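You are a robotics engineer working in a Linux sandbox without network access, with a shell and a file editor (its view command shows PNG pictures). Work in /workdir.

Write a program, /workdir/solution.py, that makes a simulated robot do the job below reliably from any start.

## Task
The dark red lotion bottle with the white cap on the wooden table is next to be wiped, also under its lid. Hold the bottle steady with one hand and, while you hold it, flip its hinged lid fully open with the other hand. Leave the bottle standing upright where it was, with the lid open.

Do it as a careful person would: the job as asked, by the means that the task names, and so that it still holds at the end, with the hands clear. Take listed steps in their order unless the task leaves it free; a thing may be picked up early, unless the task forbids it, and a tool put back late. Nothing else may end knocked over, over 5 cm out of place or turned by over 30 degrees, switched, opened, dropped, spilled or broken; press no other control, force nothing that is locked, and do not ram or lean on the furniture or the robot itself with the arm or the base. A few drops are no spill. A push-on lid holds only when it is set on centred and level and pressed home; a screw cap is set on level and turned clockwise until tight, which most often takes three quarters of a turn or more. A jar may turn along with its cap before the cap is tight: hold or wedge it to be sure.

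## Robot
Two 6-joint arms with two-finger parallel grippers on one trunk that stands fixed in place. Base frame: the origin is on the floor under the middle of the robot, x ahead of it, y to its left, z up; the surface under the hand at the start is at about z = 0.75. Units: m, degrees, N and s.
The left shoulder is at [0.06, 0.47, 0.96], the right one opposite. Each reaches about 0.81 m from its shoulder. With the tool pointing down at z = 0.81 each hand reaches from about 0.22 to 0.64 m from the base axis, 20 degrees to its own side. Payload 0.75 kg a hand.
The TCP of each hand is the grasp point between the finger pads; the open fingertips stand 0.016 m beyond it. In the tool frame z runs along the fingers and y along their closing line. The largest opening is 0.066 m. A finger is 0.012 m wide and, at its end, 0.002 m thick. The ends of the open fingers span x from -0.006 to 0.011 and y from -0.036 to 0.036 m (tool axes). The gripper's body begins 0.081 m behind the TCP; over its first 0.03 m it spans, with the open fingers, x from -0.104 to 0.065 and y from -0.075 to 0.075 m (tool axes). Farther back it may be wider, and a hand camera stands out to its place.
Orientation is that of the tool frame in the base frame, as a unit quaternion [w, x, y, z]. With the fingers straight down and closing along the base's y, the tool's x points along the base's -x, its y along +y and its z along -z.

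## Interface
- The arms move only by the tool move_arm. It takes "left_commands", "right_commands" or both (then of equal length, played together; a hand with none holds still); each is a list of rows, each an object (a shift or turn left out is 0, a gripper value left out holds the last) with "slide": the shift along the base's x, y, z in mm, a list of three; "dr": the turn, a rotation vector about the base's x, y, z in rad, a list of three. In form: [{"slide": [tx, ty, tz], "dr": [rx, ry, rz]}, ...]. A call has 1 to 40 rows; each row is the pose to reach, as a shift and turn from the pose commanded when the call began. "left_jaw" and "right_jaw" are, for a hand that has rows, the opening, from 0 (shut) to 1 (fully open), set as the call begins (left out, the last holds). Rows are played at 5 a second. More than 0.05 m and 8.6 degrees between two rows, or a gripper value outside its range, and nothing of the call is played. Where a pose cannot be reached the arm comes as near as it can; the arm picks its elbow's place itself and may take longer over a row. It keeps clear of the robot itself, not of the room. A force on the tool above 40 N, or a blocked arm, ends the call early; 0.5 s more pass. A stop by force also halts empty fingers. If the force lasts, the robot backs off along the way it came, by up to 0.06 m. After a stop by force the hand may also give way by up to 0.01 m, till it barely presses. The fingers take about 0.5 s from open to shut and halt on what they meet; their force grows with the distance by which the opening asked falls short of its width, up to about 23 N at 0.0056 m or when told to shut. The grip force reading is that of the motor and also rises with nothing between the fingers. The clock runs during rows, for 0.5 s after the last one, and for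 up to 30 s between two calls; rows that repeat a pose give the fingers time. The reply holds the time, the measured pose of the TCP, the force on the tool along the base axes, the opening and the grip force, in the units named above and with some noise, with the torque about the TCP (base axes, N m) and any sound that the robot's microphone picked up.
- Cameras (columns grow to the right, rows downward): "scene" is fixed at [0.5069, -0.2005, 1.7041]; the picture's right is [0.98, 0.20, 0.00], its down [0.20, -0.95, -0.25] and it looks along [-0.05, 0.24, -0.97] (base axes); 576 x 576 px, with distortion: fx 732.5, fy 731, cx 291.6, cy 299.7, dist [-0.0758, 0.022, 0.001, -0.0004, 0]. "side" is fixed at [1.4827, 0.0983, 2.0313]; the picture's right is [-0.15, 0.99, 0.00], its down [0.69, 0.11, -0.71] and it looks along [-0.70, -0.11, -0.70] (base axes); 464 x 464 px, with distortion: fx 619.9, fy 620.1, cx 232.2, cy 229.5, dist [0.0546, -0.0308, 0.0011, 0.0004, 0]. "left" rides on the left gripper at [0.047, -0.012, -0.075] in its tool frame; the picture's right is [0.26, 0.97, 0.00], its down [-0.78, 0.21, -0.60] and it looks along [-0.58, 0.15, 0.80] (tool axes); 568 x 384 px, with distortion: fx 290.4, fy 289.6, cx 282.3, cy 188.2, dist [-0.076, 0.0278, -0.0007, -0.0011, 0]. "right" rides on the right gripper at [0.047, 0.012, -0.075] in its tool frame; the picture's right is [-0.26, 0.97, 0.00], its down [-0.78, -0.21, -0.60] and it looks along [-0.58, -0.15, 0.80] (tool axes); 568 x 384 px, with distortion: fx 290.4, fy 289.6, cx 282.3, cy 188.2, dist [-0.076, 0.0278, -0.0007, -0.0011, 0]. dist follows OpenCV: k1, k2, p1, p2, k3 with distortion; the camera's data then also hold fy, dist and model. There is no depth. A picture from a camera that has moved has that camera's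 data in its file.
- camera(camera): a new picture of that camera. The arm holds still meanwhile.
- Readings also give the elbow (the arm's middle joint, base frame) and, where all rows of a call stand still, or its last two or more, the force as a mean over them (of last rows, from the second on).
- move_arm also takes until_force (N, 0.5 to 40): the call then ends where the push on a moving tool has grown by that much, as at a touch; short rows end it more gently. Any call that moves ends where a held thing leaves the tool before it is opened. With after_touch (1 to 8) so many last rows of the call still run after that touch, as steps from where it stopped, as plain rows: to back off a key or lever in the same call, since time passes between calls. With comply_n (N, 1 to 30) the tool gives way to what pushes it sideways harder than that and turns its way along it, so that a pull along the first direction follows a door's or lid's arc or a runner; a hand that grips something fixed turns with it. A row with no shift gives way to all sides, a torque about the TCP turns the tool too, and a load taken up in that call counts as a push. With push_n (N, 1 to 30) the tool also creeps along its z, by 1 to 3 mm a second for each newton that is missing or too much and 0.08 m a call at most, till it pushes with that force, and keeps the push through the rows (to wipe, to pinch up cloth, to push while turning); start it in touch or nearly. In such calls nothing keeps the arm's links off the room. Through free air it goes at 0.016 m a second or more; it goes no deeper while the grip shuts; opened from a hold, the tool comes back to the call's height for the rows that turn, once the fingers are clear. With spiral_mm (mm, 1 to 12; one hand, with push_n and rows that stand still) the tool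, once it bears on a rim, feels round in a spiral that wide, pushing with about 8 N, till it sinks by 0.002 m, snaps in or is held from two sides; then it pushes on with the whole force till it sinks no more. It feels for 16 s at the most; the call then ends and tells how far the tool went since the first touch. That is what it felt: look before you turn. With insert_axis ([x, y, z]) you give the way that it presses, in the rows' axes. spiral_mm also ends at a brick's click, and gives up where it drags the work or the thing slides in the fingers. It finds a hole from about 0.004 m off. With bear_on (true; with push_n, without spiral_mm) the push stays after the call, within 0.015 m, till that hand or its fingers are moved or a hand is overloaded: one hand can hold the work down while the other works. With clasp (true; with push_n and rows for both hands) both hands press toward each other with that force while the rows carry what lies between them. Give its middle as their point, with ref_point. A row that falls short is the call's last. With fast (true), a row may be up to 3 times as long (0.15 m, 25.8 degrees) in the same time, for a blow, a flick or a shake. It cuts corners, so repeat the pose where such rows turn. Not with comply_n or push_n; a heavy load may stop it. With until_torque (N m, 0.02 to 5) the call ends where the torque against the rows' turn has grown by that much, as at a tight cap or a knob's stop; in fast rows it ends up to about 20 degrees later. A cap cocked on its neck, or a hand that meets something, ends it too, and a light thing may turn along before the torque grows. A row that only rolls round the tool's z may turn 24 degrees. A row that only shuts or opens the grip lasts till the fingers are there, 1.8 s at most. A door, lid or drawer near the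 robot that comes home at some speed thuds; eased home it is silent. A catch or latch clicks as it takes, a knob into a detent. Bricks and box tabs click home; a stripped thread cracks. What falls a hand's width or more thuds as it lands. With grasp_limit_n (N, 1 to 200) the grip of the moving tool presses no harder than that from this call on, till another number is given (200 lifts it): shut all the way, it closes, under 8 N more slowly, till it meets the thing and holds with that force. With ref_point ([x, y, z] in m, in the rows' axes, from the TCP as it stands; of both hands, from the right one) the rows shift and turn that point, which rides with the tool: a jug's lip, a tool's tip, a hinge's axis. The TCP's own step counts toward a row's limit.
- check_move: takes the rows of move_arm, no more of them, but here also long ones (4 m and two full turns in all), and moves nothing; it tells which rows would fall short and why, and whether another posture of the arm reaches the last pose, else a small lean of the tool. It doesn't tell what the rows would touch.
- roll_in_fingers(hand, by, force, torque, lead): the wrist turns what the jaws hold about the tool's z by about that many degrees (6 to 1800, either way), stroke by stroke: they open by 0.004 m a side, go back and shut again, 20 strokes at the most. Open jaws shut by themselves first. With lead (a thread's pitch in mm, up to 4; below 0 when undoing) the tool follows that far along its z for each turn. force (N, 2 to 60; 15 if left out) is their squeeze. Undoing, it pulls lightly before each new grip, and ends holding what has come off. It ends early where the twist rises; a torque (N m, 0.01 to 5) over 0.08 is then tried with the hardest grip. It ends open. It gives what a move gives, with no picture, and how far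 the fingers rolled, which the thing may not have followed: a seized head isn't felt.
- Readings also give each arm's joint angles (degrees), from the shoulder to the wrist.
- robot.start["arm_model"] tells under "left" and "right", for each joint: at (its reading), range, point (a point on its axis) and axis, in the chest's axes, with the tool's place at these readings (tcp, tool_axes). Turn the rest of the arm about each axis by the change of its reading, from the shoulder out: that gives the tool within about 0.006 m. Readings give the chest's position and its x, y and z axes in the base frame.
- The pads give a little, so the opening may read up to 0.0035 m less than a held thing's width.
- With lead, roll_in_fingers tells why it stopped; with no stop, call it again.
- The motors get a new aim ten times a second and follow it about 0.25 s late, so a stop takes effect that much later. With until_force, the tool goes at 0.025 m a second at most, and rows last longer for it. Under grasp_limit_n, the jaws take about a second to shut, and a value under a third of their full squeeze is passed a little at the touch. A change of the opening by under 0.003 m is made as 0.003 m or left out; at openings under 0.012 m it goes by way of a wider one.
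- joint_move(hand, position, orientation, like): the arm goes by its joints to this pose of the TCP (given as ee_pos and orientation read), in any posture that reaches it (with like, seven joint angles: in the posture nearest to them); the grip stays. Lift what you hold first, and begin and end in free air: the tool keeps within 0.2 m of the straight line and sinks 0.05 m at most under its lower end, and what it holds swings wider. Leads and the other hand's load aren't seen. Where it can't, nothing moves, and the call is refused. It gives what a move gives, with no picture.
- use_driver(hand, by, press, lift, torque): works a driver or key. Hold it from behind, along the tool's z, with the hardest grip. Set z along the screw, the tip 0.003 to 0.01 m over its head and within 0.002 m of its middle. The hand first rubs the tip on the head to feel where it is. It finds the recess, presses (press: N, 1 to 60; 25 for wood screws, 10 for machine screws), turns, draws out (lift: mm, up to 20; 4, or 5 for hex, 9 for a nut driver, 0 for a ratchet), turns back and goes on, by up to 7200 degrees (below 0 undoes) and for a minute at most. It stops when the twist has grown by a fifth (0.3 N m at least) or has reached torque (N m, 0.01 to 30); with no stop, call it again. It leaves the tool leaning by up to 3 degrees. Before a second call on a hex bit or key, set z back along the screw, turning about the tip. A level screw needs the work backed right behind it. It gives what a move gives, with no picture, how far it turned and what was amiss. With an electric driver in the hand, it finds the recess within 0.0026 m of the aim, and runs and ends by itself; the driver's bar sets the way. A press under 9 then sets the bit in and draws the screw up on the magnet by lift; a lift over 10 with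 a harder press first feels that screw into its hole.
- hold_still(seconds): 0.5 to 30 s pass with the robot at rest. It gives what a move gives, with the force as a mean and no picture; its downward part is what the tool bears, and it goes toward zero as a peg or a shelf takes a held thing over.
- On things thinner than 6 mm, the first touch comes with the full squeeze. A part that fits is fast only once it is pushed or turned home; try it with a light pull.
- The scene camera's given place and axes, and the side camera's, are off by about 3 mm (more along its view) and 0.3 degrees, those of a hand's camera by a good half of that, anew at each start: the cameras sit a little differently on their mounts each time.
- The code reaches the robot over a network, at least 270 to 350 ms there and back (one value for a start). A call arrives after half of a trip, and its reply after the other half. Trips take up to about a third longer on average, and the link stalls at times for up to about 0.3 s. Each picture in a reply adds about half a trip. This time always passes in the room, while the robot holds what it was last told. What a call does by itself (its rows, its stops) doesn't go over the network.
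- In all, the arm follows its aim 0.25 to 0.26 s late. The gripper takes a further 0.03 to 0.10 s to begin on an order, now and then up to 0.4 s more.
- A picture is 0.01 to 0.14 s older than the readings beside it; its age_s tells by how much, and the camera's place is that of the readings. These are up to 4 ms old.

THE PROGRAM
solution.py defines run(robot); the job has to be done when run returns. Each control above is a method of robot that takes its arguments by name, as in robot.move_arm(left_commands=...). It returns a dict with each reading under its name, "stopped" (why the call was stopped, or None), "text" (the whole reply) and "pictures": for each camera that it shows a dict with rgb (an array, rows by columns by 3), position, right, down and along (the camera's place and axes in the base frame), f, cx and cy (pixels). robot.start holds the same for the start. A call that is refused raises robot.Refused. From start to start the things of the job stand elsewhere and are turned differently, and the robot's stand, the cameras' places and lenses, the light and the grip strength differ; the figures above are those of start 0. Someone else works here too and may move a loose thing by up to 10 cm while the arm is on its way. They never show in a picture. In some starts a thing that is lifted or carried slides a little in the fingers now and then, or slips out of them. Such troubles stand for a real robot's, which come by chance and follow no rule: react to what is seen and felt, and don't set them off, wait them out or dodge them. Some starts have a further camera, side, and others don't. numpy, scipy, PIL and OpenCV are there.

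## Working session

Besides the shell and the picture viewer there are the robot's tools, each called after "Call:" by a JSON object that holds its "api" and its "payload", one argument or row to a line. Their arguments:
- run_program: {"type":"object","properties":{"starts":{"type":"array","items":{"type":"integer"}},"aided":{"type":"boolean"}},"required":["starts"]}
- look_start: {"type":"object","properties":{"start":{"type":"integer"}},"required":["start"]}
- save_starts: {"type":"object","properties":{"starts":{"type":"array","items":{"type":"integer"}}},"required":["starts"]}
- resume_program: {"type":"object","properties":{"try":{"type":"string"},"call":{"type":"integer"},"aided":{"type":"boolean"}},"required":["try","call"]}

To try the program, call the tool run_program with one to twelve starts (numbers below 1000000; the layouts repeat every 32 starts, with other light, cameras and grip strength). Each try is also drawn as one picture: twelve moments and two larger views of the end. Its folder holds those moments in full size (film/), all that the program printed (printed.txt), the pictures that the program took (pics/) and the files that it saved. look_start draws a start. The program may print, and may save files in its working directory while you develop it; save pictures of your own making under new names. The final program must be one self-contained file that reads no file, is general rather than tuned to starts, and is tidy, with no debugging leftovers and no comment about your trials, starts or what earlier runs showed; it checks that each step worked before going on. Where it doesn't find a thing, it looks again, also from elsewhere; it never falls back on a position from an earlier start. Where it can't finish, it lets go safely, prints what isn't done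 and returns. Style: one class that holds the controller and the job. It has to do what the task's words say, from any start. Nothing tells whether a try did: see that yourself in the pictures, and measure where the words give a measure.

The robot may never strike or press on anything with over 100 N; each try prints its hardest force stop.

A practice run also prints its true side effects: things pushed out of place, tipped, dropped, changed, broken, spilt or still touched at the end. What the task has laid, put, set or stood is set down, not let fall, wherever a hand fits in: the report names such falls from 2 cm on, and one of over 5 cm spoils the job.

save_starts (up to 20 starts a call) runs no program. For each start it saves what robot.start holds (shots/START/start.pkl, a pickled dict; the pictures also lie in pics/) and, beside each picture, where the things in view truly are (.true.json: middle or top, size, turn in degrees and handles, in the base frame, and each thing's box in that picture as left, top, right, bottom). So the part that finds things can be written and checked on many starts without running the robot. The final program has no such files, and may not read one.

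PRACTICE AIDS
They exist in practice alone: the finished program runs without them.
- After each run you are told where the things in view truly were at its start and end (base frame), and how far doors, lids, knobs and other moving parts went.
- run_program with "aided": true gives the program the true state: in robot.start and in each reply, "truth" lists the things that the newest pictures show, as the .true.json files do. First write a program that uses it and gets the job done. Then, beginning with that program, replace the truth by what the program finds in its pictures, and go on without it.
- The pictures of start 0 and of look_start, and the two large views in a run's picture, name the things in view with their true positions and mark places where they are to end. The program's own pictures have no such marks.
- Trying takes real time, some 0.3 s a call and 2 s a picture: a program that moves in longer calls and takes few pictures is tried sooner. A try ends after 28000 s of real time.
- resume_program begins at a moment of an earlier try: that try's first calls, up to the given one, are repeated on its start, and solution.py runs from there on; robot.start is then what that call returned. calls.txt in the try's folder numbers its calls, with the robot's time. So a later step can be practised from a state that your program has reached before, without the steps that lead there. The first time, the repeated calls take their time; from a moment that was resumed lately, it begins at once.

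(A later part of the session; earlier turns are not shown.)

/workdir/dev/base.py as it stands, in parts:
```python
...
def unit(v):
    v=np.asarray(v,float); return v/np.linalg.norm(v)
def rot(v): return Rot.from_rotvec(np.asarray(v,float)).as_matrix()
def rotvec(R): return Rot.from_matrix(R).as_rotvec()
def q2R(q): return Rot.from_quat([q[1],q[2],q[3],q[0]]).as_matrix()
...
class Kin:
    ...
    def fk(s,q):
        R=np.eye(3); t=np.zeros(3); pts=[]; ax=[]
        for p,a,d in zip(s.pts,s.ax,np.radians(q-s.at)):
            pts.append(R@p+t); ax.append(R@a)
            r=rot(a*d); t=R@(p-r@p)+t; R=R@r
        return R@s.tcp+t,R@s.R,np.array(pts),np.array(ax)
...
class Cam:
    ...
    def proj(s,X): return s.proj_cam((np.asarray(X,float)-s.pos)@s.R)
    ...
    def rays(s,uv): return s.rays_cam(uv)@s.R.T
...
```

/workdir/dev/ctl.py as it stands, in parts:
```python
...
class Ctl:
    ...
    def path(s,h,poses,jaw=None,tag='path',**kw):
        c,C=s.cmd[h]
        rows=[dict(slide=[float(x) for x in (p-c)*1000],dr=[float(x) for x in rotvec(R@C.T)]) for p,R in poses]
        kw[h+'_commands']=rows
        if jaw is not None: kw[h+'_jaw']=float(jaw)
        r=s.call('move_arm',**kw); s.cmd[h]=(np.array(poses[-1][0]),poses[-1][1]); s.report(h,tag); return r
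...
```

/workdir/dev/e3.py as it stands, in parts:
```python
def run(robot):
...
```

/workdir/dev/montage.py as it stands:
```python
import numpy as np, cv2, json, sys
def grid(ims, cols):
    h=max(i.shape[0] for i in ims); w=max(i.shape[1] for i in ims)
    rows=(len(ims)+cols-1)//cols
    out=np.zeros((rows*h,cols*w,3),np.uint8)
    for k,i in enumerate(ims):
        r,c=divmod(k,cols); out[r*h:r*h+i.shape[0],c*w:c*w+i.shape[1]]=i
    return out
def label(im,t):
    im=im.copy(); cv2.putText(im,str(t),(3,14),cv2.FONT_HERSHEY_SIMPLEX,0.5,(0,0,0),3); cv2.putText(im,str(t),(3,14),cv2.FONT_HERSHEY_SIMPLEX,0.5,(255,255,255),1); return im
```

View /workdir/v/a.png

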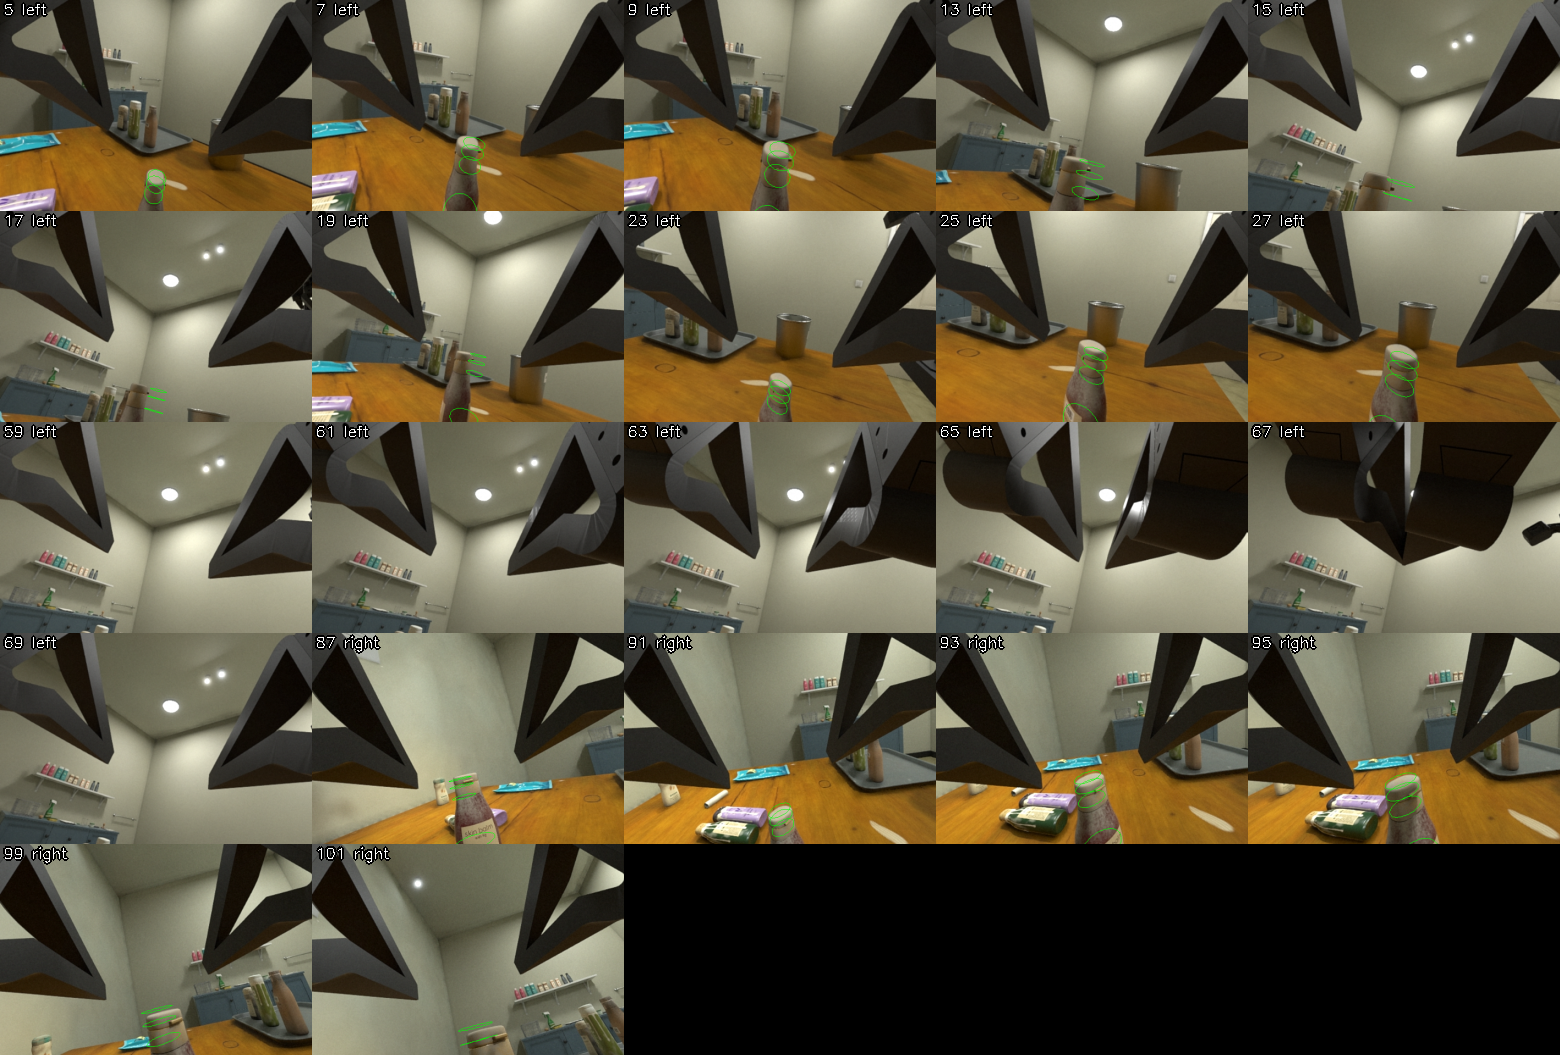

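```bash
cd /workdir; cat > dev/fit0.py <<'EOF'
from scipy.ndimage import map_coordinates
from scipy.interpolate import PchipInterpolator
TH=np.linspace(0,2*np.pi,72,endpoint=False)
def oval(b,a,n,th=TH):
    c,s=np.cos(th),np.sin(th); r=(np.abs(c)**n+np.abs(s)**n)**(-1/n)
    return np.stack([b*r*c,a*r*s],-1)
KN=np.array([-157,-154,-148,-120,-90,-70,-58,-46,-36,-26,-15.])
SHAPE0=dict(b=11.5,a=17.,n=2.6,h=10.,rv=3.,rh=3.,collar=15.,nb=2.6,
   B=np.array([16.5,18.5,19.5,19.5,19.5,19.5,19.2,17.8,15.5,13.2,11.5]),A=np.array([27,29,30,30,30,30,29.3,27,23.5,20,17.]))
class Model:
    def __init__(s,S):
        rows=[]
        zs=np.concatenate([[-157,-156,-155,-153],np.arange(-150,-70,4.),np.linspace(-70,-S['collar']-.3,28)])
        fa,fb=PchipInterpolator(KN,S['A']),PchipInterpolator(KN,S['B'])
        for z in zs: rows.append((z,fb(z),fa(z),S['nb']+(S['n']-S['nb'])*np.clip((z+60)/45,0,1)))
        for z in np.linspace(-S['collar'],S['h']-S['rv'],22): rows.append((z,S['b'],S['a'],S['n']))
        for t in np.radians(np.arange(15,91,15)):
            d=S['rh']*(1-np.cos(t)); rows.append((S['h']-S['rv']*(1-np.sin(t)),S['b']-d,S['a']-d,S['n']))
        rows.append((S['h']+.01,S['b']-S['rh']-.5,S['a']-S['rh']-.5,S['n']))
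        s.V=np.array([np.column_stack([oval(b,a,n),np.full(len(TH),z)]) for z,b,a,n in rows])/1000
        du=np.roll(s.V,-1,1)-np.roll(s.V,1,1); dv=np.gradient(s.V,axis=0)
        N=np.cross(du,dv); s.N=N/np.linalg.norm(N,axis=2,keepdims=True)
        s.seam=np.concatenate([np.column_stack([oval(S['b'],S['a'],S['n']),np.full(len(TH),z)]) for z in(0,-S['collar'])])/1000
        s.seamN=np.tile(s.N[len(zs)+5],(2,1))
        s.seamT=np.cross([0,0,1.],s.seamN)
    def contour(s,eye):
        f=np.einsum('ijk,ijk->ij',s.N,s.V-eye); P=[];N=[];idx=[]
        for ax in (1,0):
            g=np.roll(f,-1,ax); m=f*g<0
            if ax==0: m[-1]=False; m[8:-9]=False
            i,j=np.nonzero(m); t=(f[m]/(f[m]-g[m]))[:,None]
            i2,j2=(i,(j+1)%len(TH)) if ax==1 else (i+1,j)
            P.append(s.V[i,j]*(1-t)+s.V[i2,j2]*t); N.append(s.N[i,j]*(1-t)+s.N[i2,j2]*t); idx.append(np.column_stack([i,j,i2,j2,t]))
        v=eye-s.seam; v/=np.linalg.norm(v,axis=1,keepdims=True)
        m=np.einsum('ij,ij->i',v,s.seamN)>0.3
        n=np.cross(s.seamT[m],v[m]); n/=np.linalg.norm(n,axis=1,keepdims=True)
        P=np.concatenate(P); kind=np.r_[np.zeros(len(P),int),np.ones(m.sum(),int)]
        return np.concatenate([P,s.seam[m]]),np.concatenate(N+[n]),kind,(np.concatenate(idx),m)
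    def points(s,key):
        idx,m=key; i,j,i2,j2=idx[:,:4].astype(int).T; t=idx[:,4:]
        return np.concatenate([s.V[i,j]*(1-t)+s.V[i2,j2]*t,s.seam[m]])

class View:
    def __init__(s,cam,free=None):
        s.cam=cam
        s.L=np.log(cv2.GaussianBlur(cam.rgb.astype(np.float32),(0,0),0.8)+12)
        s.free=np.ones(s.L.shape[:2],bool) if free is None else free
    def outline(s,model,p,R):
        P,N,kind,key=model.contour(R.T@(s.cam.pos-p))
        X=P@R.T+p; uv=s.cam.proj(X); n=s.cam.proj(X+N@R.T*1e-4)-uv; n/=np.linalg.norm(n,axis=1,keepdims=True)
        Xc=(X-s.cam.pos)@s.cam.R
        h,w=s.free.shape; k=np.round(uv).astype(int)
        ok=(k[:,0]>2)&(k[:,0]<w-3)&(k[:,1]>2)&(k[:,1]<h-3)&(Xc[:,2]>0.02)&(np.hypot(Xc[:,0],Xc[:,1])<1.4*Xc[:,2])
        ok[ok]=s.free[k[ok,1],k[ok,0]]
        return P,uv,n,kind,ok,key
    def response(s,uv,n,kind,reach):
        d=np.arange(-reach-2,reach+2.01,.5); tan=n[:,::-1]*[1,-1]
        prof=0
        for o in(-1,0,1):
            q=(uv[:,None]+n[:,None]*d[None,:,None]+o*tan[:,None]).astype(np.float32)
            prof=prof+cv2.remap(s.L,q[...,0],q[...,1],cv2.INTER_CUBIC,borderMode=cv2.BORDER_REPLICATE)/3
        lin=np.exp(prof); g=prof.mean(2)
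        edge=np.linalg.norm((lin[:,6:-2]-lin[:,2:-6])/(lin[:,8:]+lin[:,:-8]).mean(2,keepdims=True)*2,axis=2)
        ridge=2*(np.minimum(g[:,8:],g[:,:-8])+(g[:,8:]+g[:,:-8])/2-2*g[:,4:-4])
        return d[4:-4],np.where(kind[:,None]==0,edge,ridge)
    def match(s,uv,n,kind,reach):
        d,r=s.response(uv,n,kind,reach)
        peak=np.zeros_like(r,bool); peak[:,1:-1]=(r[:,1:-1]>=r[:,2:])&(r[:,1:-1]>r[:,:-2])
        sc=np.where(peak,np.maximum(r,0)/(np.maximum(r,0)+.12)*np.exp(-.5*(d/reach)**2*2),0)
        k=np.clip(sc.argmax(1),1,len(d)-2); i=np.arange(len(k))
        a,b,c=r[i,k-1],r[i,k],r[i,k+1]
        off=d[k]+.5*np.clip(.5*(a-c)/np.minimum(a-2*b+c,-1e-9),-1,1)
        return off,np.where(sc.max(1)>0,np.clip((b-.03)/.12,0,1),0)
    def maps(s):
        gx=cv2.Sobel(s.L,cv2.CV_32F,1,0)/4; gy=cv2.Sobel(s.L,cv2.CV_32F,0,1)/4; g=s.L.mean(2)
        tot=(gx**2+gy**2).sum(2)+1e-6; out=[[],[]]; h,w=g.shape
        for a in np.arange(12)*np.pi/12:
            c,sn=np.cos(a),np.sin(a); e2=((gx*c+gy*sn)**2).sum(2); e=np.sqrt(e2)
            out[0].append((e2/tot)**4*e/(e+.08))
            sh=lambda k: cv2.warpAffine(g,np.float32([[1,0,k*c],[0,1,k*sn]]),(w,h),borderMode=cv2.BORDER_REPLICATE)
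            r=np.maximum(np.minimum(sh(2),sh(-2))-g,0); out[1].append(r/(r+.04))
        k=cv2.getStructuringElement(cv2.MORPH_ELLIPSE,(3,3))
        return [[cv2.GaussianBlur(cv2.dilate(m,k),(0,0),1.2) for m in o] for o in out]
    def search(s,model,p,R,reach=60,top=4):
        M=[[np.pad(m,reach,constant_values=.15) for m in o] for o in s.maps()]
        found=[]; ray=p-s.cam.pos
        for sc in(.88,.94,1,1.06,1.13):
          for roll in(-4,0,4):
            p1=s.cam.pos+ray*sc; R1=rot(unit(ray)*np.radians(roll))@R
            P,uv,n,kind,ok,_=s.outline(model,p1,R1)
            if ok.sum()<20: continue
            acc=np.zeros((2*reach+1,)*2,np.float32); wt=np.where(P[:,2]>-.02,1,.5)
            for (u,v),o,kd,w in zip(np.round(uv[ok]).astype(int),np.round(np.arctan2(n[ok,1],n[ok,0])*12/np.pi).astype(int)%12,kind[ok],wt[ok]):
                acc+=np.float32(w)*M[kd][o][v:v+2*reach+1,u:u+2*reach+1]
            acc/=wt[ok].sum(); dv,du=np.unravel_index(acc.argmax(),acc.shape)
            c0=s.cam.proj(p1); r0,r1=[unit(r) for r in s.cam.rays([c0,c0+[du-reach,dv-reach]])]
            T=rot(np.cross(r0,r1))
            found.append((float(acc.max()),s.cam.pos+T@(p1-s.cam.pos),rot(np.cross(r0,r1)*.5)@R1))
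        return sorted(found,key=lambda f:-f[0])[:top]
    def jac(s,P,p,R,n):
        X=P@R.T; uv=s.cam.proj(X+p); J=np.empty((len(P),6))
        for k,e in enumerate(np.eye(3)):
            J[:,k]=((s.cam.proj(X+p+e*1e-5)-uv)*n).sum(1)/1e-5
        J[:,3:]=np.cross(X,J[:,:3]); return J
    def refine(s,model,p,R,p0,R0,sp=.015,sr=np.radians([4,4,5]),reaches=(6,5,4,3,3,2,2,2)):
        W0=np.diag(1/np.r_[[sp]*3,sr]**2)
        for reach in reaches:
            P,uv,n,kind,ok,key=s.outline(model,p,R)
            if ok.sum()<20: return 0,p,R,None
            off,conf=s.match(uv[ok],n[ok],kind[ok],reach); J=s.jac(P[ok],p,R,n[ok])
            e0=np.r_[p0-p,rotvec(R0@R.T)]; x=np.zeros(6)
            for it in range(4):
                w=conf/(1+((off-J@x)/(reach*.25))**2)/(.5*reach)**2
                H=J.T@(J*w[:,None])+W0; x=np.linalg.solve(H,J.T@(w*off)+W0@e0)
            p=p+x[:3]; R=rot(x[3:])@R
        res=off-J@x
        return float(np.mean(conf*np.exp(-.5*(res/.8)**2))),p,R,np.linalg.inv(H)
    def locate(s,model,p0,R0,**kw):
        c=[s.refine(model,p,R,p0,R0,**kw) for _,p,R in s.search(model,p0,R0)]
        return max(c,key=lambda f:f[0]) if c else (0,p0,R0,None)
    def draw(s,model,p,R,sc=3,r=80):
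        P,uv,n,kind,ok,_=s.outline(model,p,R)
        c=s.cam.proj(p+R@[0,0,-.012]); A=np.float32([[-sc,0,r*sc+c[0]*sc],[0,-sc,r*sc+c[1]*sc]])
        im=cv2.warpAffine(s.cam.rgb[:,:,::-1].copy(),A,(int(2*r*sc),)*2,flags=cv2.INTER_CUBIC)
        for q,k in zip(uv[ok]@A[:,:2].T+A[:,2],kind[ok]): cv2.circle(im,tuple(int(round(x*4)) for x in q),4,(0,255,0) if k==0 else (255,255,0),-1,cv2.LINE_AA,2)
        return im
EOF
cat > dev/s1.py <<'EOF'
import sys,time; sys.path.insert(0,'dev')
from montage import *; from base import *
exec(open('dev/fit0.py').read())
np.set_printoptions(precision=2,suppress=True,linewidth=170)
model=Model(SHAPE0); data=[]
for run in('runs/005_start13','runs/005_start22'):
    log=pickle.load(open(run+'/log.pkl','rb')); b=log[0][2]['truth'][0]
    p0=np.array([*b['centre'][:2],.907]); R0=rot([0,0,np.radians(b['yaw']-90)])
    for i,(n,kw,r) in enumerate(log):
        if n!='camera' or 58<i<70 or i>126: continue
        h=kw['camera']; v=View(Cam(r['pictures'][h]))
        t=time.time(); q,p,R,C=v.locate(model,p0,R0)
        data.append(dict(run=run,i=i,h=h,v=v,p=p,R=R,q=q,p0=p0,R0=R0,rd=log[i-1][2]))
print(time.time()-t,np.array([d['q'] for d in data]))
pickle.dump(data,open('dev/s1.pkl','wb'))
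cv2.imwrite('v/a.png',grid([label(d['v'].draw(model,d['p'],d['R'],1.5,75),f"{d['i']} {d['q']:.2f}") for d in data[::3]],7))
EOF
python3 dev/s1.py
```

```text
0.32939839363098145 [0.69 0.69 0.63 0.69 0.62 0.76 0.7  0.68 0.74 0.73 0.71 0.57 0.73 0.7  0.7  0.73 0.73 0.75 0.75 0.69 0.72 0.68 0.69 0.66 0.67 0.74 0.69 0.66 0.73 0.79 0.76 0.82 0.84
 0.75 0.81 0.74 0.65 0.65 0.59 0.67 0.71 0.61 0.63 0.59 0.55 0.71 0.69 0.72 0.73 0.75 0.74 0.73 0.65 0.86 0.67 0.69 0.75 0.75 0.74 0.69 0.74 0.64 0.76 0.74 0.72 0.73
 0.53 0.2  0.55 0.66 0.8  0.71 0.7  0.67 0.22 0.45 0.57 0.69 0.77 0.75 0.89 0.   0.02 0.8 ]
```

View /workdir/v/a.png

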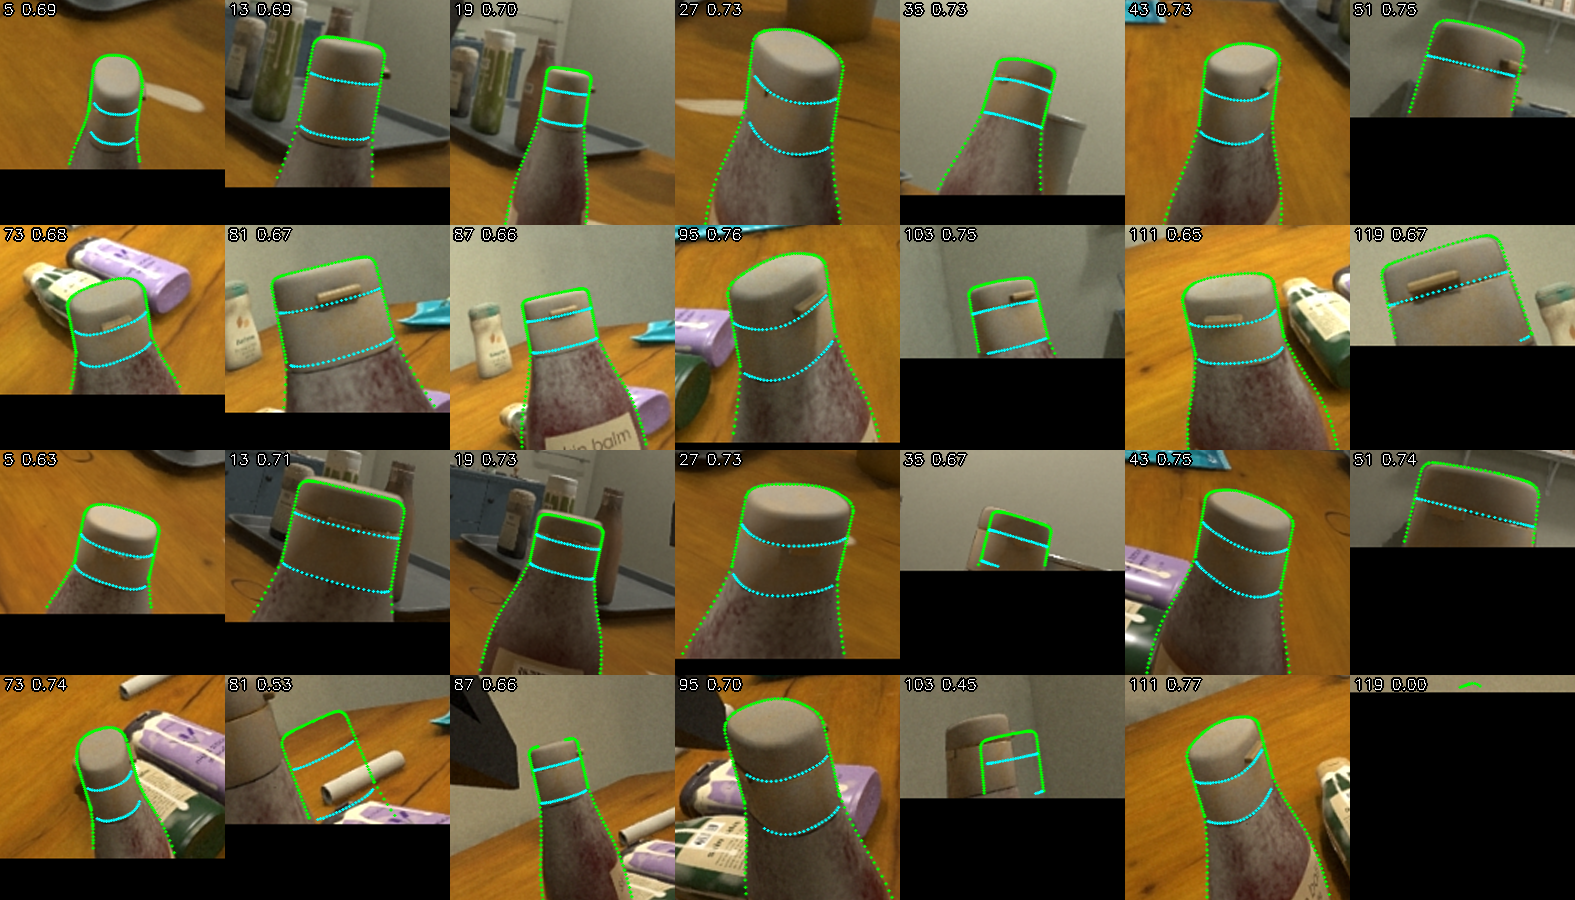

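```bash
cd /workdir; cat > dev/s2.py <<'EOF'
import sys,time,copy; sys.path.insert(0,'dev')
from montage import *; from base import *
exec(open('dev/fit0.py').read())
np.set_printoptions(precision=2,suppress=True,linewidth=170)
S=copy.deepcopy(SHAPE0); model=Model(S)
data=[d for d in pickle.load(open('dev/s1.pkl','rb')) if d['q']>.6 and not (d['run'].endswith('22') and d['i'] in(35,13,19,87))]
for d in data: d['sp']=.01; d['sr']=np.radians([4,4,4])
log=pickle.load(open('runs/003_start13/log.pkl','rb'))
for i in (27,30,25):
    v=View(Cam(log[i][2]['pictures']['left'])); p0=np.array([.505,-.039,.907]); R0=rot([0,0,np.radians(-128)])
    q,p,R,C=v.locate(model,p0,R0); data.append(dict(i=i,v=v,p=p,R=R,p0=p0,R0=R0,sp=.01,sr=np.radians([4,4,4]),q=q))
for s in range(40):
    st=pickle.load(open(f'shots/{s}/start.pkl','rb')); b=json.load(open(f'shots/{s}/pics/000_scene.true.json'))['things'][0]
    v=View(Cam(st['pictures']['side'])); p0=np.array([*b['centre'][:2],.907]); R0=rot([0,0,np.radians(b['yaw']-90)])
    if np.linalg.norm(v.cam.pos-p0)>1.05: continue
    q,p,R,C=v.refine(model,p0,R0,p0,R0,sp=.005,sr=np.radians([.4,.4,.5]))
    if q>.45: data.append(dict(i=s,v=v,p=p,R=R,p0=p0,R0=R0,sp=.005,sr=np.radians([.4,.4,.5]),q=q,side=1))
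keys=['b','a','n','h','rv','rh','collar','nb']
pack=lambda S:np.r_[[S[k] for k in keys],S['B'],S['A']]
def unpack(x): return dict(zip(keys,x[:8]),B=x[8:8+len(KN)],A=x[8+len(KN):])
x=pack(S); x0=x.copy(); sig=np.r_[[2,2,.5,2,2,2,2,.5],[2]*(2*len(KN))]
for k in(3,4): sig[8+k]=.15; sig[8+len(KN)+k]=.15
for it in range(10):
    model=Model(unpack(x)); ms=[Model(unpack(x+e*.01)) for e in np.eye(len(x))]
    H=np.diag(1/sig**2); g=(x0-x)/sig**2
    for d in data:
        v=d['v']; q,p,R,C=v.refine(model,d['p'],d['R'],d['p0'],d['R0'],sp=d['sp'],sr=d['sr'],reaches=(3,2,2)); d.update(q=q,p=p,R=R)
        P,uv,n,kind,ok,key=v.outline(model,p,R); reach=4 if it<5 else 2
        off,conf=v.match(uv[ok],n[ok],kind[ok],reach); J=v.jac(P[ok],p,R,n[ok])
        Js=np.stack([((v.cam.proj(m.points(key)[ok]@R.T+p)-uv[ok])*n[ok]).sum(1)/.01 for m in ms],1)
        w=conf/(1+(off/(reach*.25))**2)*(.3 if 'side' in d else 1)
        W0=np.diag(1/np.r_[[d['sp']]*3,d['sr']]**2); e0=np.r_[d['p0']-p,rotvec(d['R0']@R.T)]
        A=J.T@(J*w[:,None])+W0; B=J.T@(Js*w[:,None]); Ai=np.linalg.inv(A)
        H+=Js.T@(Js*w[:,None])-B.T@Ai@B; g+=Js.T@(w*off)-B.T@Ai@(J.T@(w*off)+W0@e0)
    x=x+np.linalg.solve(H,g); print(it,np.mean([d['q'] for d in data]),x[:8])
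S=unpack(x); print(S); pickle.dump(S,open('dev/shape.pkl','wb')); model=Model(S)
print(np.sqrt(np.diag(np.linalg.inv(H))))
for nm,ds in(('side',[d for d in data if 'side' in d]),('hand',[d for d in data if 'side' not in d])):
    r=np.array([np.linalg.norm(d['p']-d['v'].cam.pos)/np.linalg.norm(d['p0']-d['v'].cam.pos) for d in ds]); print(nm,len(ds),r.mean(),r.std())
cv2.imwrite('v/a.png',grid([label(d['v'].draw(model,d['p'],d['R'],2,90 if 'side' not in d else 90),f"{d['i']} {d['q']:.2f}") for d in data[3::12]],4))
EOF
python3 dev/s2.py
```

```text
0 0.7160397771360296 [11.69 17.14  2.42  9.66  3.97  2.21 16.04  2.48]
1 0.757926175192645 [11.79 17.29  2.38  9.51  5.01  2.34 16.82  2.48]
2 0.784914518011656 [11.88 17.39  2.38  9.43  5.76  2.43 17.21  2.5 ]
3 0.7935245172684838 [11.93 17.45  2.38  9.38  6.22  2.43 17.36  2.51]
4 0.7946777331523477 [11.95 17.49  2.38  9.33  6.59  2.39 17.42  2.51]
5 0.7954487076866089 [11.98 17.53  2.39  9.45  6.69  2.47 17.42  2.52]
6 0.7968136661294117 [11.99 17.55  2.39  9.53  6.77  2.53 17.42  2.53]
7 0.7959768432702857 [11.99 17.56  2.39  9.57  6.84  2.56 17.41  2.53]
8 0.797299969650482 [12.   17.57  2.39  9.59  6.91  2.57 17.41  2.53]
9 0.7964929608678817 [12.   17.57  2.4   9.61  6.96  2.57 17.41  2.53]
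{'b': np.float64(11.996532618673445), 'a': np.float64(17.57136810755631), 'n': np.float64(2.3960902821079704), 'h': np.float64(9.606890603119204), 'rv': np.float64(6.958696970849782), 'rh': np.float64(2.574388846589431), 'collar': np.float64(17.40562019631731), 'nb': np.float64(2.5316151513488925), 'B': array([17.59, 19.29, 19.94, 19.5 , 19.54, 19.53, 18.75, 17.36, 15.15, 13.17, 11.97]), 'A': array([28.07, 28.53, 28.99, 29.88, 29.88, 29.55, 28.24, 26.17, 22.7 , 19.76, 18.01])}
[0.04 0.05 0.02 0.06 0.33 0.13 0.06 0.04 0.8  0.75 0.93 0.13 0.12 0.13 0.11 0.08 0.08 0.06 0.14 0.45 0.29 0.26 0.12 0.11 0.13 0.1  0.09 0.08 0.07 0.15]
side 30 1.0005482833205839 0.0016922261111205475
hand 71 0.9997292049529012 0.030661780257470614
```

View /workdir/v/a.png

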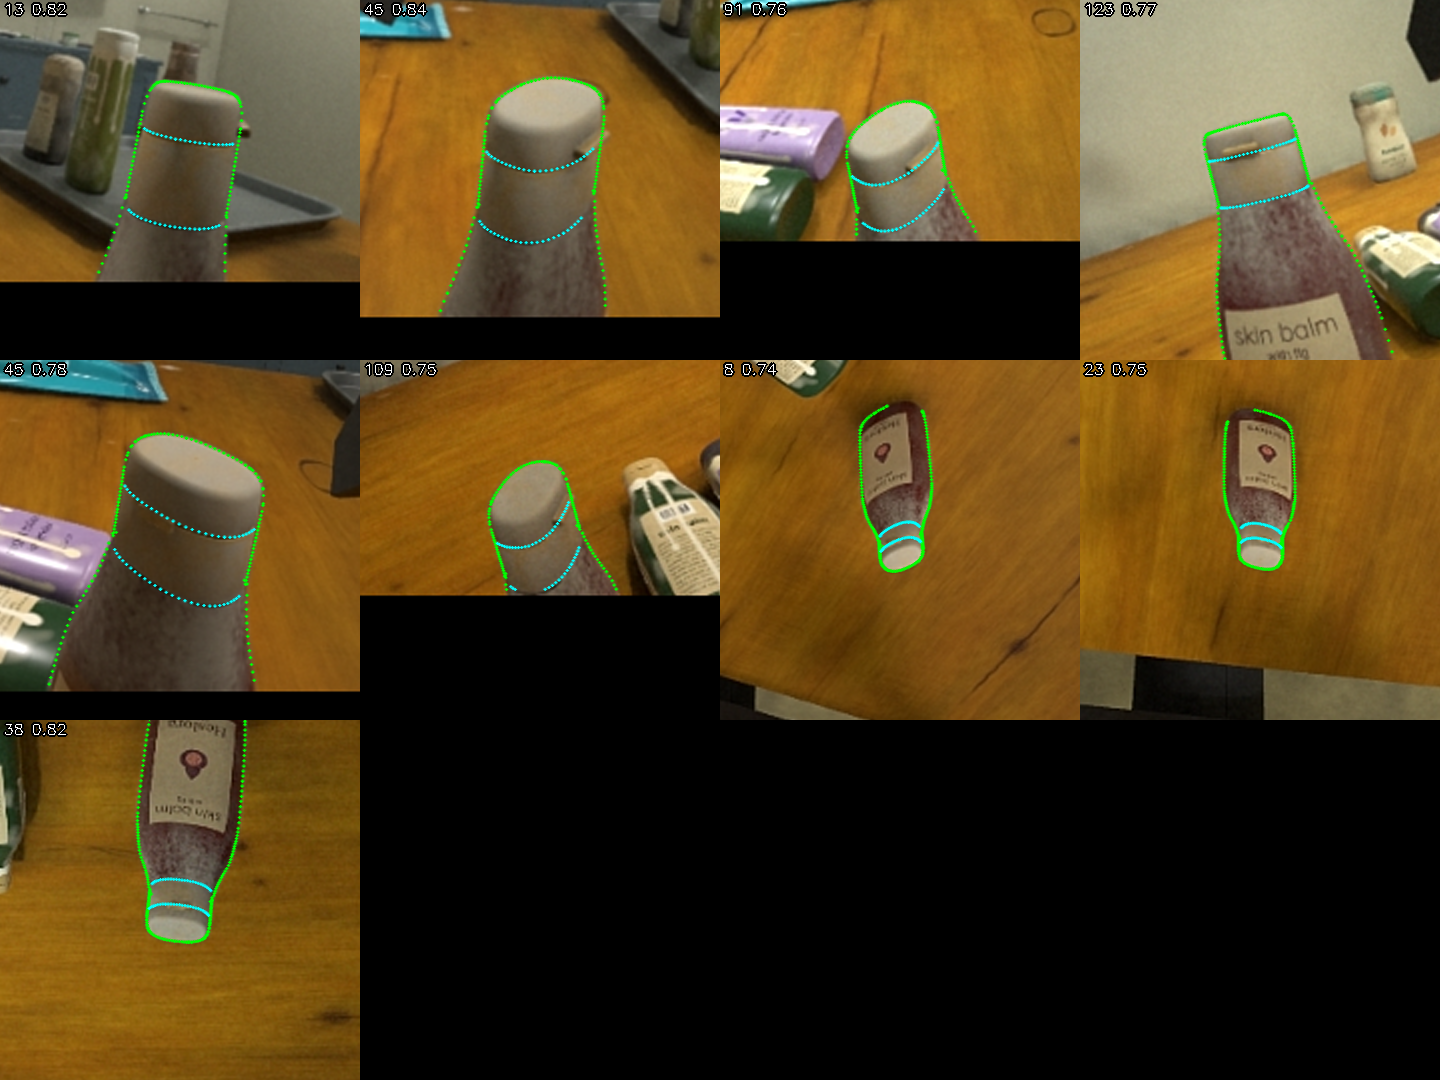

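```bash
cd /workdir; cat > dev/s3.py <<'EOF'
import sys,time,copy; sys.path.insert(0,'dev')
from montage import *; from base import *
exec(open('dev/fit0.py').read())
np.set_printoptions(precision=1,suppress=True,linewidth=170,floatmode='fixed',sign=' ')
model=Model(pickle.load(open('dev/shape.pkl','rb')))
data=pickle.load(open('dev/s1.pkl','rb'))
st=pickle.load(open('shots/13/start.pkl','rb')); K={h:Kin(st,h) for h in('left','right')}
for d in data:
    v=d['v']; c=[v.refine(model,p,R,d['p0'],d['R0'],sp=.02,sr=np.radians([6,6,6])) for _,p,R in v.search(model,d['p0'],d['R0'],reach=110)]
    q,p,R,C=max(c,key=lambda f:f[0]); d.update(q=q,p=p,R=R,C=C)
    h=d['h']; tp=np.array(d['rd'][h+'_ee_pos']); tR=q2R(d['rd'][h+'_orientation'])
    D=d['R0']@R.T; d['true']=(d['p0']+D@(tp-p),D@tR); d['read']=(tp,tR); d['qj']=np.array(d['rd'][h+'_joint angles'])[Kin.J]
pickle.dump(data,open('dev/s3.pkl','wb'))
for run in('runs/005_start13','runs/005_start22'):
  for h in('left','right'):
    ds=[d for d in data if d['run']==run and d['h']==h and d['q']>.65 and d['C'] is not None]
    A=[];y=[]
    for d in ds:
        tp,tR=d['read']; _,_,pts,ax=K[h].fk(d['qj'])
        # apparent = true moved by minus the tool error
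        J=np.column_stack([np.r_[np.cross(a,d['p0']-o),a] for o,a in zip(pts,ax)]+[np.r_[tR[:,k],0,0,0] for k in range(3)])
        e=np.r_[d['p0']-d['p'],rotvec(d['R0']@d['R'].T)]; Lw=np.linalg.cholesky(np.linalg.inv(d['C']+np.diag([.0003]*3+[.003]*3)**2)).T
        d['J']=J; d['e']=e; A.append(Lw@J); y.append(Lw@e)
    A=np.vstack(A+[np.diag(1/np.r_[[.1]*6,[.002]*3])]); y=np.r_[np.concatenate(y),np.zeros(9)]
    x=np.linalg.lstsq(A,y,rcond=None)[0]; print(run,h,'joint offs',np.degrees(x[:6]),'mount',x[6:]*1000,'rms',np.sqrt(np.mean((A@x-y)**2)))
    if run.endswith('22'):
      for d in ds:
        tp,tR=d['read']; r=d['e']-d['J']@x
        print(d['i'],'%.2f'%d['q'],d['qj'].round().astype(int),'dp',(d['true'][0]-tp)*1000,'dr(tool)',np.degrees(rotvec(tR.T@d['true'][1])),'res',r[:3]*1000,np.degrees(r[3:]))
EOF
python3 dev/s3.py
```

```text
runs/005_start13 left joint offs [ 1.0  0.1  0.3 -3.0 -0.4 -1.8] mount [-0.3 -0.2 -0.5] rms 1.5310528536375447
runs/005_start13 right joint offs [ 0.4  0.5 -0.3 -1.3  0.5 -0.2] mount [-1.8 -0.6  0.1] rms 1.5303232320255216
runs/005_start22 left joint offs [-0.7  0.4 -0.2  1.7  0.6 -2.7] mount [-2.1 -0.3 -2.3] rms 2.1377823787133687
5 0.79 [ 43   9  98   0  28   0] dp [-2.5  8.7 -8.4] dr(tool) [ 0.9 -3.3  1.0] res [-0.3 -0.3 -0.9] [-2.9 -2.9 -0.7]
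7 0.83 [ 43  17  98   0  21   0] dp [ 2.9  3.6 -0.9] dr(tool) [ 0.3  0.7  0.7] res [ 0.2 -0.3 -0.1] [-0.1 -0.1 -0.2]
9 0.83 [ 43  22  92   0  23   0] dp [ 3.7  4.8 -1.0] dr(tool) [ 1.3  0.8  1.5] res [ 0.1  0.1 -0.2] [-0.2  0.1 -1.4]
13 0.84 [ 43  20 113  -1 -22   0] dp [ 6.3  7.0 -0.5] dr(tool) [-0.7  1.7  1.0] res [ 0.2 -0.5 -0.1] [ 0.6  0.7 -0.6]
15 0.74 [ 43  26 117   0 -47   0] dp [ 4.2 11.8 -1.0] dr(tool) [-0.3  1.4  2.1] res [-3.7  1.8  0.1] [ 0.8  0.1 -1.7]
17 0.70 [ 43  17 136   0 -56   0] dp [ 5.7 19.8 -2.0] dr(tool) [ 0.6  0.6  2.2] res [-5.7  5.8 -0.3] [ 0.0 -0.4 -2.8]
19 0.84 [ 43   7 128  -1 -17   1] dp [ 4.3  4.7 -1.3] dr(tool) [-1.4  0.8  0.6] res [ 0.4 -1.1 -0.6] [-0.0 -0.0  0.3]
23 0.84 [ 28  18  86  41  50 -65] dp [-4.6  3.9  0.3] dr(tool) [-1.7 -2.7 -1.1] res [ 0.0  0.7  0.3] [-1.7 -0.8  3.2]
25 0.87 [ 30  25  86  44  44 -68] dp [ 3.2  2.3  1.9] dr(tool) [ 1.1 -1.2  1.5] res [ 0.3 -0.2 -0.3] [-0.5 -0.3 -0.8]
27 0.82 [ 32  28  81  42  44 -65] dp [ 2.9  2.4  2.2] dr(tool) [ 1.0 -0.9  1.3] res [ 0.3  0.1 -0.2] [-0.2 -0.2 -0.6]
31 0.83 [  26   27  100   99   44 -122] dp [ 6.0  3.9  5.5] dr(tool) [-0.7 -0.8  1.4] res [ 0.6 -0.7  0.1] [ 0.5 -0.2 -0.2]
33 0.85 [  25   33  103  119   58 -142] dp [ 9.8  8.9  7.7] dr(tool) [ 1.2  1.1  0.2] res [-1.4  2.3  0.4] [ 1.8  2.2 -2.5]
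35 0.74 [  15   27  117  113   66 -145] dp [ 18.8  44.1   5.7] dr(tool) [ 4.8 -0.7  3.0] res [-7.6 32.8 -1.0] [ 0.6 -0.3 -6.5]
37 0.85 [  18   19  111   88   48 -118] dp [ 6.4  2.9  4.2] dr(tool) [-0.1 -1.6  1.5] res [ 0.4 -1.6 -0.5] [-0.2 -0.3 -0.6]
41 0.79 [ 58  18  86 -41  50  65] dp [-0.1  6.9 -5.2] dr(tool) [ 0.2  0.3  1.9] res [-0.4  0.2 -0.6] [-0.3 -1.3 -1.2]
43 0.83 [ 56  24  86 -44  44  68] dp [ 2.5  6.8 -2.7] dr(tool) [ 0.2  1.3  1.3] res [-0.1  0.3 -0.0] [-0.5 -0.1 -0.9]
45 0.79 [ 54  28  81 -42  44  65] dp [ 2.6  7.4 -2.3] dr(tool) [ 1.0  1.2  1.7] res [-0.3  0.4  0.5] [-0.8 -0.1 -1.6]
49 0.86 [ 59  27 100 -99  44 122] dp [  6.3  10.0   0.0] dr(tool) [-0.0  1.9  2.0] res [ 0.6 -0.2  0.2] [ 0.3  1.1 -2.0]
51 0.74 [  61   33  103 -119   58  142] dp [-1.3 11.0  0.2] dr(tool) [-2.8  1.1  1.4] res [-5.5  1.8  0.6] [-0.2  0.6  0.6]
53 0.80 [  71   27  116 -113   66  144] dp [ 8.8  1.5 -0.7] dr(tool) [-5.0  0.7  0.5] res [ 6.6 -2.0 -0.1] [-1.2  0.4  2.8]
55 0.89 [ 67  19 111 -88  48 118] dp [ 5.5  3.1 -3.6] dr(tool) [-3.2  0.3  0.2] res [ 3.2 -1.1 -0.5] [-0.5 -0.6  1.6]
runs/005_start22 right joint offs [-2.1 -1.2 -0.3  4.4  3.0 -1.9] mount [ 6.8 -2.6 17.0] rms 11.505604924876643
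73 0.86 [ 48  21  81   0  34   0] dp [ 14.1 -14.2  -9.6] dr(tool) [-2.9  1.5  2.1] res [ 0.1 -0.6  1.5] [ 0.4  0.4  2.1]
75 0.85 [ 48  29  79   0  29   0] dp [ 14.4 -12.9  -7.6] dr(tool) [-1.7  2.5  3.3] res [ 0.4 -0.8  2.0] [-0.2  1.1  0.8]
77 0.83 [ 48  35  70   0  32   0] dp [ 14.4 -13.0  -7.5] dr(tool) [-1.9  2.4  3.1] res [ 0.4 -1.0  2.0] [-0.2  1.0  0.8]
81 0.81 [ 48  29  97  -1 -15   1] dp [ 28.6 -25.1 -11.6] dr(tool) [-1.3 -1.2  2.3] res [-3.4 -9.7  0.4] [ 2.6 -1.1  4.4]
83 0.71 [ 48  34 101  -1 -39   0] dp [ 40.7 -27.6  -4.1] dr(tool) [-3.9  8.7  0.4] res [ -7.4 -15.8  -6.6] [-5.6  4.4  8.9]
85 0.79 [ 48  24 123  -1 -49   1] dp [ 44.9 -36.9 -16.5] dr(tool) [-2.2 -0.2  0.6] res [ -7.0 -14.7  -4.6] [ 1.5 -0.9  7.6]
87 0.83 [ 48  17 114  -1 -13   1] dp [ 24.1 -16.7 -12.2] dr(tool) [ 2.8  1.4  3.5] res [ 1.0 -3.8 -0.5] [ 0.2 -0.0 -0.0]
91 0.83 [ 62  31  65 -36  55  57] dp [ 14.2 -18.9 -14.4] dr(tool) [ 1.1  3.5  1.6] res [ 1.6  1.7  0.3] [-0.6 -0.4  1.0]
93 0.86 [ 60  37  65 -38  50  58] dp [ 17.2 -19.7 -12.6] dr(tool) [ 1.3  3.7  1.3] res [ 2.4  2.1  0.6] [-1.1 -0.0  1.4]
95 0.85 [ 58  42  58 -36  50  55] dp [ 16.4 -18.8 -12.2] dr(tool) [ 1.1  3.9  1.7] res [ 1.7  2.0  0.8] [-0.9  0.2  1.1]
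99 0.78 [ 63  38  82 -91  41 110] dp [ 30.4 -29.0  -5.1] dr(tool) [ 4.4  2.2  1.3] res [-2.4 -0.8 -3.0] [-1.7  1.1  1.6]
103 0.78 [  72   35  102 -113   61  138] dp [ 36.9 -34.9  -0.8] dr(tool) [ 3.9 -0.1  0.3] res [-1.9 -1.4 -5.8] [-1.1  0.1  3.1]
105 0.82 [ 69  29  95 -84  46 109] dp [ 29.7 -28.8  -6.7] dr(tool) [ 4.3  2.0  1.5] res [-0.0  0.5 -2.4] [-1.2  0.5  1.5]
109 0.76 [ 35  31  66  36  54 -57] dp [12.2 -8.0  5.3] dr(tool) [-5.2 -2.0 -0.2] res [ 0.5 -4.5  4.3] [-0.3  1.0  3.2]
111 0.85 [ 37  37  64  38  50 -59] dp [12.3 -5.9  3.9] dr(tool) [-4.6 -1.9  0.4] res [ 1.5 -2.9  3.0] [-0.3  0.8  2.7]
113 0.79 [ 39  42  57  36  50 -55] dp [11.2 -6.0  3.6] dr(tool) [-4.3 -1.5  1.0] res [ 1.6 -2.8  2.8] [-0.4  1.0  1.9]
117 0.88 [  34   37   82   91   41 -110] dp [23.5 -8.6 16.4] dr(tool) [-3.1 -3.3  0.1] res [  1.4 -11.8   0.9] [-1.4  0.6  3.8]
121 0.80 [  24   34  102  113   61 -138] dp [-32.3  17.9  41.5] dr(tool) [-0.7 -4.6  0.7] res [-66.4  21.9  16.9] [-0.6  2.0  3.6]
123 0.88 [  27   29   95   84   45 -109] dp [23.8 -5.9 11.5] dr(tool) [-2.2 -5.6  0.6] res [ 2.0 -6.8  2.1] [ 0.9  0.6  2.6]
```

```bash
cd /workdir; cat > dev/s4.py <<'EOF'
import sys,time,copy; sys.path.insert(0,'dev')
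from montage import *; from base import *
exec(open('dev/fit0.py').read())
from scipy.optimize import least_squares
np.set_printoptions(precision=1,suppress=True,linewidth=170,floatmode='fixed',sign=' ')
data=pickle.load(open('dev/s3.pkl','rb'))
st=pickle.load(open('shots/13/start.pkl','rb')); K={h:Kin(st,h) for h in('left','right')}
blocks={'off':(6,.1),'mount':(3,.002),'base':(3,.05),'tool':(3,.05),'gain':(6,.05),'toolrot':(3,.1),'baserot':(3,.05),'sin':(12,.03)}
for use in (['off','mount'],['off','mount','base'],['off','tool'],['off','mount','gain'],['off','mount','sin'],['off','tool','base','toolrot','baserot']):
 print(use)
 for run in('runs/005_start13','runs/005_start22'):
  for h in('left','right'):
    ds=[d for d in data if d['run']==run and d['h']==h and d['q']>.76 and d['i']!=121]
    A=[];y=[]
    for d in ds:
        tp,tR=d['read']; _,_,pts,ax=K[h].fk(d['qj']); q=np.radians(d['qj'])
        Jq=np.column_stack([np.r_[np.cross(a,d['p0']-o),a] for o,a in zip(pts,ax)])
        B={'off':Jq,'gain':Jq*q,'sin':np.hstack([Jq*np.sin(q),Jq*np.cos(q)]),'mount':np.vstack([tR,np.zeros((3,3))]),'base':np.eye(6)[:,:3],
           'toolrot':np.column_stack([np.r_[np.cross(a,d['p0']-tp),a] for a in tR.T]),'baserot':np.column_stack([np.r_[np.cross(a,d['p0']-pts[0]),a] for a in np.eye(3)])}
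        B['tool']=B['mount']; J=np.hstack([B[u] for u in use])
        e=np.r_[d['p0']-d['p'],rotvec(d['R0']@d['R'].T)]; Lw=np.linalg.cholesky(np.linalg.inv(d['C']+np.diag([.0003]*3+[.003]*3)**2)).T
        A.append(Lw@J); y.append(Lw@e)
    sg=np.concatenate([[blocks[u][1]]*blocks[u][0] for u in use])
    A=np.vstack(A+[np.diag(1/sg)]); y=np.r_[np.concatenate(y),np.zeros(len(sg))]
    x=np.linalg.lstsq(A,y,rcond=None)[0]; k=0; s=''
    for u in use:
        n=blocks[u][0]; s+=f" {u} {x[k:k+n]*(1000 if u in('mount','base','tool') else 57.3)}"; k+=n
    print('  ',run[-2:],h[0],'rms %.2f'%np.sqrt(np.mean((A@x-y)**2)),s)
EOF
python3 dev/s4.py
```

```text
['off', 'mount']
   13 l rms 1.06  off [ 1.1 -0.1  0.2 -3.0 -0.4 -1.9] mount [ 1.6  0.8  1.1]
   13 r rms 0.99  off [ 0.4  0.4 -0.4 -1.3  0.5 -0.3] mount [-0.7 -0.6  0.9]
   22 l rms 1.06  off [-0.7  0.1 -0.2  1.7  0.7 -2.6] mount [ 0.3 -0.5 -0.1]
   22 r rms 2.10  off [-2.6  0.6 -0.9  4.9  3.0 -2.5] mount [-3.3  1.3  4.3]
['off', 'mount', 'base']
   13 l rms 1.02  off [ 0.8 -0.1  0.3 -3.0 -0.4 -1.9] mount [ 2.2  1.0  1.1] base [-1.6 -2.7  1.8]
   13 r rms 0.88  off [ 0.8  0.1  0.1 -1.3  0.5 -0.2] mount [ 0.2 -0.7  0.6] base [ 4.9 -1.0  0.9]
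   22 l rms 1.00  off [ 0.1 -0.2 -0.0  1.7  0.7 -2.5] mount [ 0.3 -0.3 -0.7] base [ 6.9  5.6 -1.6]
   22 r rms 1.43  off [-0.7 -0.7  0.3  4.9  2.9 -2.3] mount [-1.8  2.5  3.1] base [ 21.6 -10.9  -3.9]
['off', 'tool']
   13 l rms 1.05  off [ 1.1 -0.1  0.2 -3.0 -0.4 -1.9] tool [ 1.7  0.8  1.2]
   13 r rms 0.98  off [ 0.4  0.4 -0.4 -1.3  0.5 -0.3] tool [-0.7 -0.6  0.9]
   22 l rms 1.06  off [-0.7  0.1 -0.2  1.7  0.7 -2.6] tool [ 0.3 -0.5 -0.1]
   22 r rms 2.08  off [-2.6  0.6 -0.9  4.9  3.0 -2.5] tool [-3.4  1.3  4.4]
['off', 'mount', 'gain']
   13 l rms 0.99  off [ 1.4  0.4  0.3 -3.0 -0.4 -1.9] mount [ 2.2  0.8 -0.2] gain [-0.5 -0.4 -0.3  0.0 -0.1 -0.1]
   13 r rms 0.90  off [ 0.7  0.6 -0.0 -1.3  0.5 -0.3] mount [-0.5 -0.7  0.4] gain [-0.3 -0.3 -0.2  0.0 -0.2 -0.0]
   22 l rms 0.95  off [-0.5  0.3  0.6  1.7  0.7 -2.6] mount [-0.3 -0.4 -0.6] gain [-0.3 -0.6 -0.4 -0.0 -0.4 -0.0]
   22 r rms 1.70  off [-1.9  0.8 -1.1  4.9  2.8 -2.4] mount [-0.9  0.6  4.4] gain [-0.8 -0.5 -0.0  0.2 -0.2 -0.2]
['off', 'mount', 'sin']
   13 l rms 0.93  off [ 1.2  1.1 -0.6 -2.9 -0.0 -1.9] mount [ 2.3  0.9  0.8] sin [-0.3 -0.9  0.6  0.0 -0.4 -0.3  0.2 -0.8  0.4 -0.0 -0.3  0.2]
   13 r rms 0.87  off [ 0.7  1.0 -0.3 -1.3  0.5 -0.3] mount [-0.5 -0.7  0.5] sin [-0.5 -0.5 -0.1 -0.0 -0.3 -0.1  0.1 -0.3  0.3 -0.0  0.0  0.0]
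   22 l rms 0.92  off [-0.9  0.2 -0.2  1.7  0.8 -2.5] mount [-0.2 -0.4 -0.5] sin [-0.2 -0.6  0.2  0.0 -0.6 -0.1  0.4  0.1  0.5  0.0 -0.1 -0.1]
   22 r rms 1.60  off [-2.0  1.6 -1.1  4.9  2.9 -2.7] mount [-0.7  0.6  4.5] sin [-0.9 -1.0 -0.1  0.2 -0.1 -0.4  0.2 -0.7  0.0 -0.1 -0.0  0.6]
['off', 'tool', 'base', 'toolrot', 'baserot']
   13 l rms 0.94  off [ 0.4  0.5  0.5 -3.0 -0.5 -0.0] tool [ 2.8  1.3  1.7] base [-3.5 -5.6  1.2] toolrot [ 0.1 -0.0  2.1] baserot [-0.6 -0.4 -0.1]
   13 r rms 0.81  off [ 0.6  0.1  0.0 -1.3  0.5 -0.7] tool [-0.2 -1.1  0.7] base [ 3.5 -0.4  1.1] toolrot [-0.2  0.2  0.5] baserot [-0.2 -0.1  0.1]
   22 l rms 0.93  off [-0.0  0.6 -0.2  1.7  0.6  0.0] tool [-0.6  0.0 -0.5] base [ 5.3  4.8 -3.8] toolrot [ 0.2  0.4  2.7] baserot [-0.6 -0.5  0.0]
   22 r rms 1.35  off [-0.6 -0.9  0.4  5.0  2.9 -0.7] tool [-1.4  2.3  3.1] base [ 22.1 -10.7  -2.6] toolrot [-0.4 -0.2 -1.4] baserot [-0.5 -0.1 -0.1]
```

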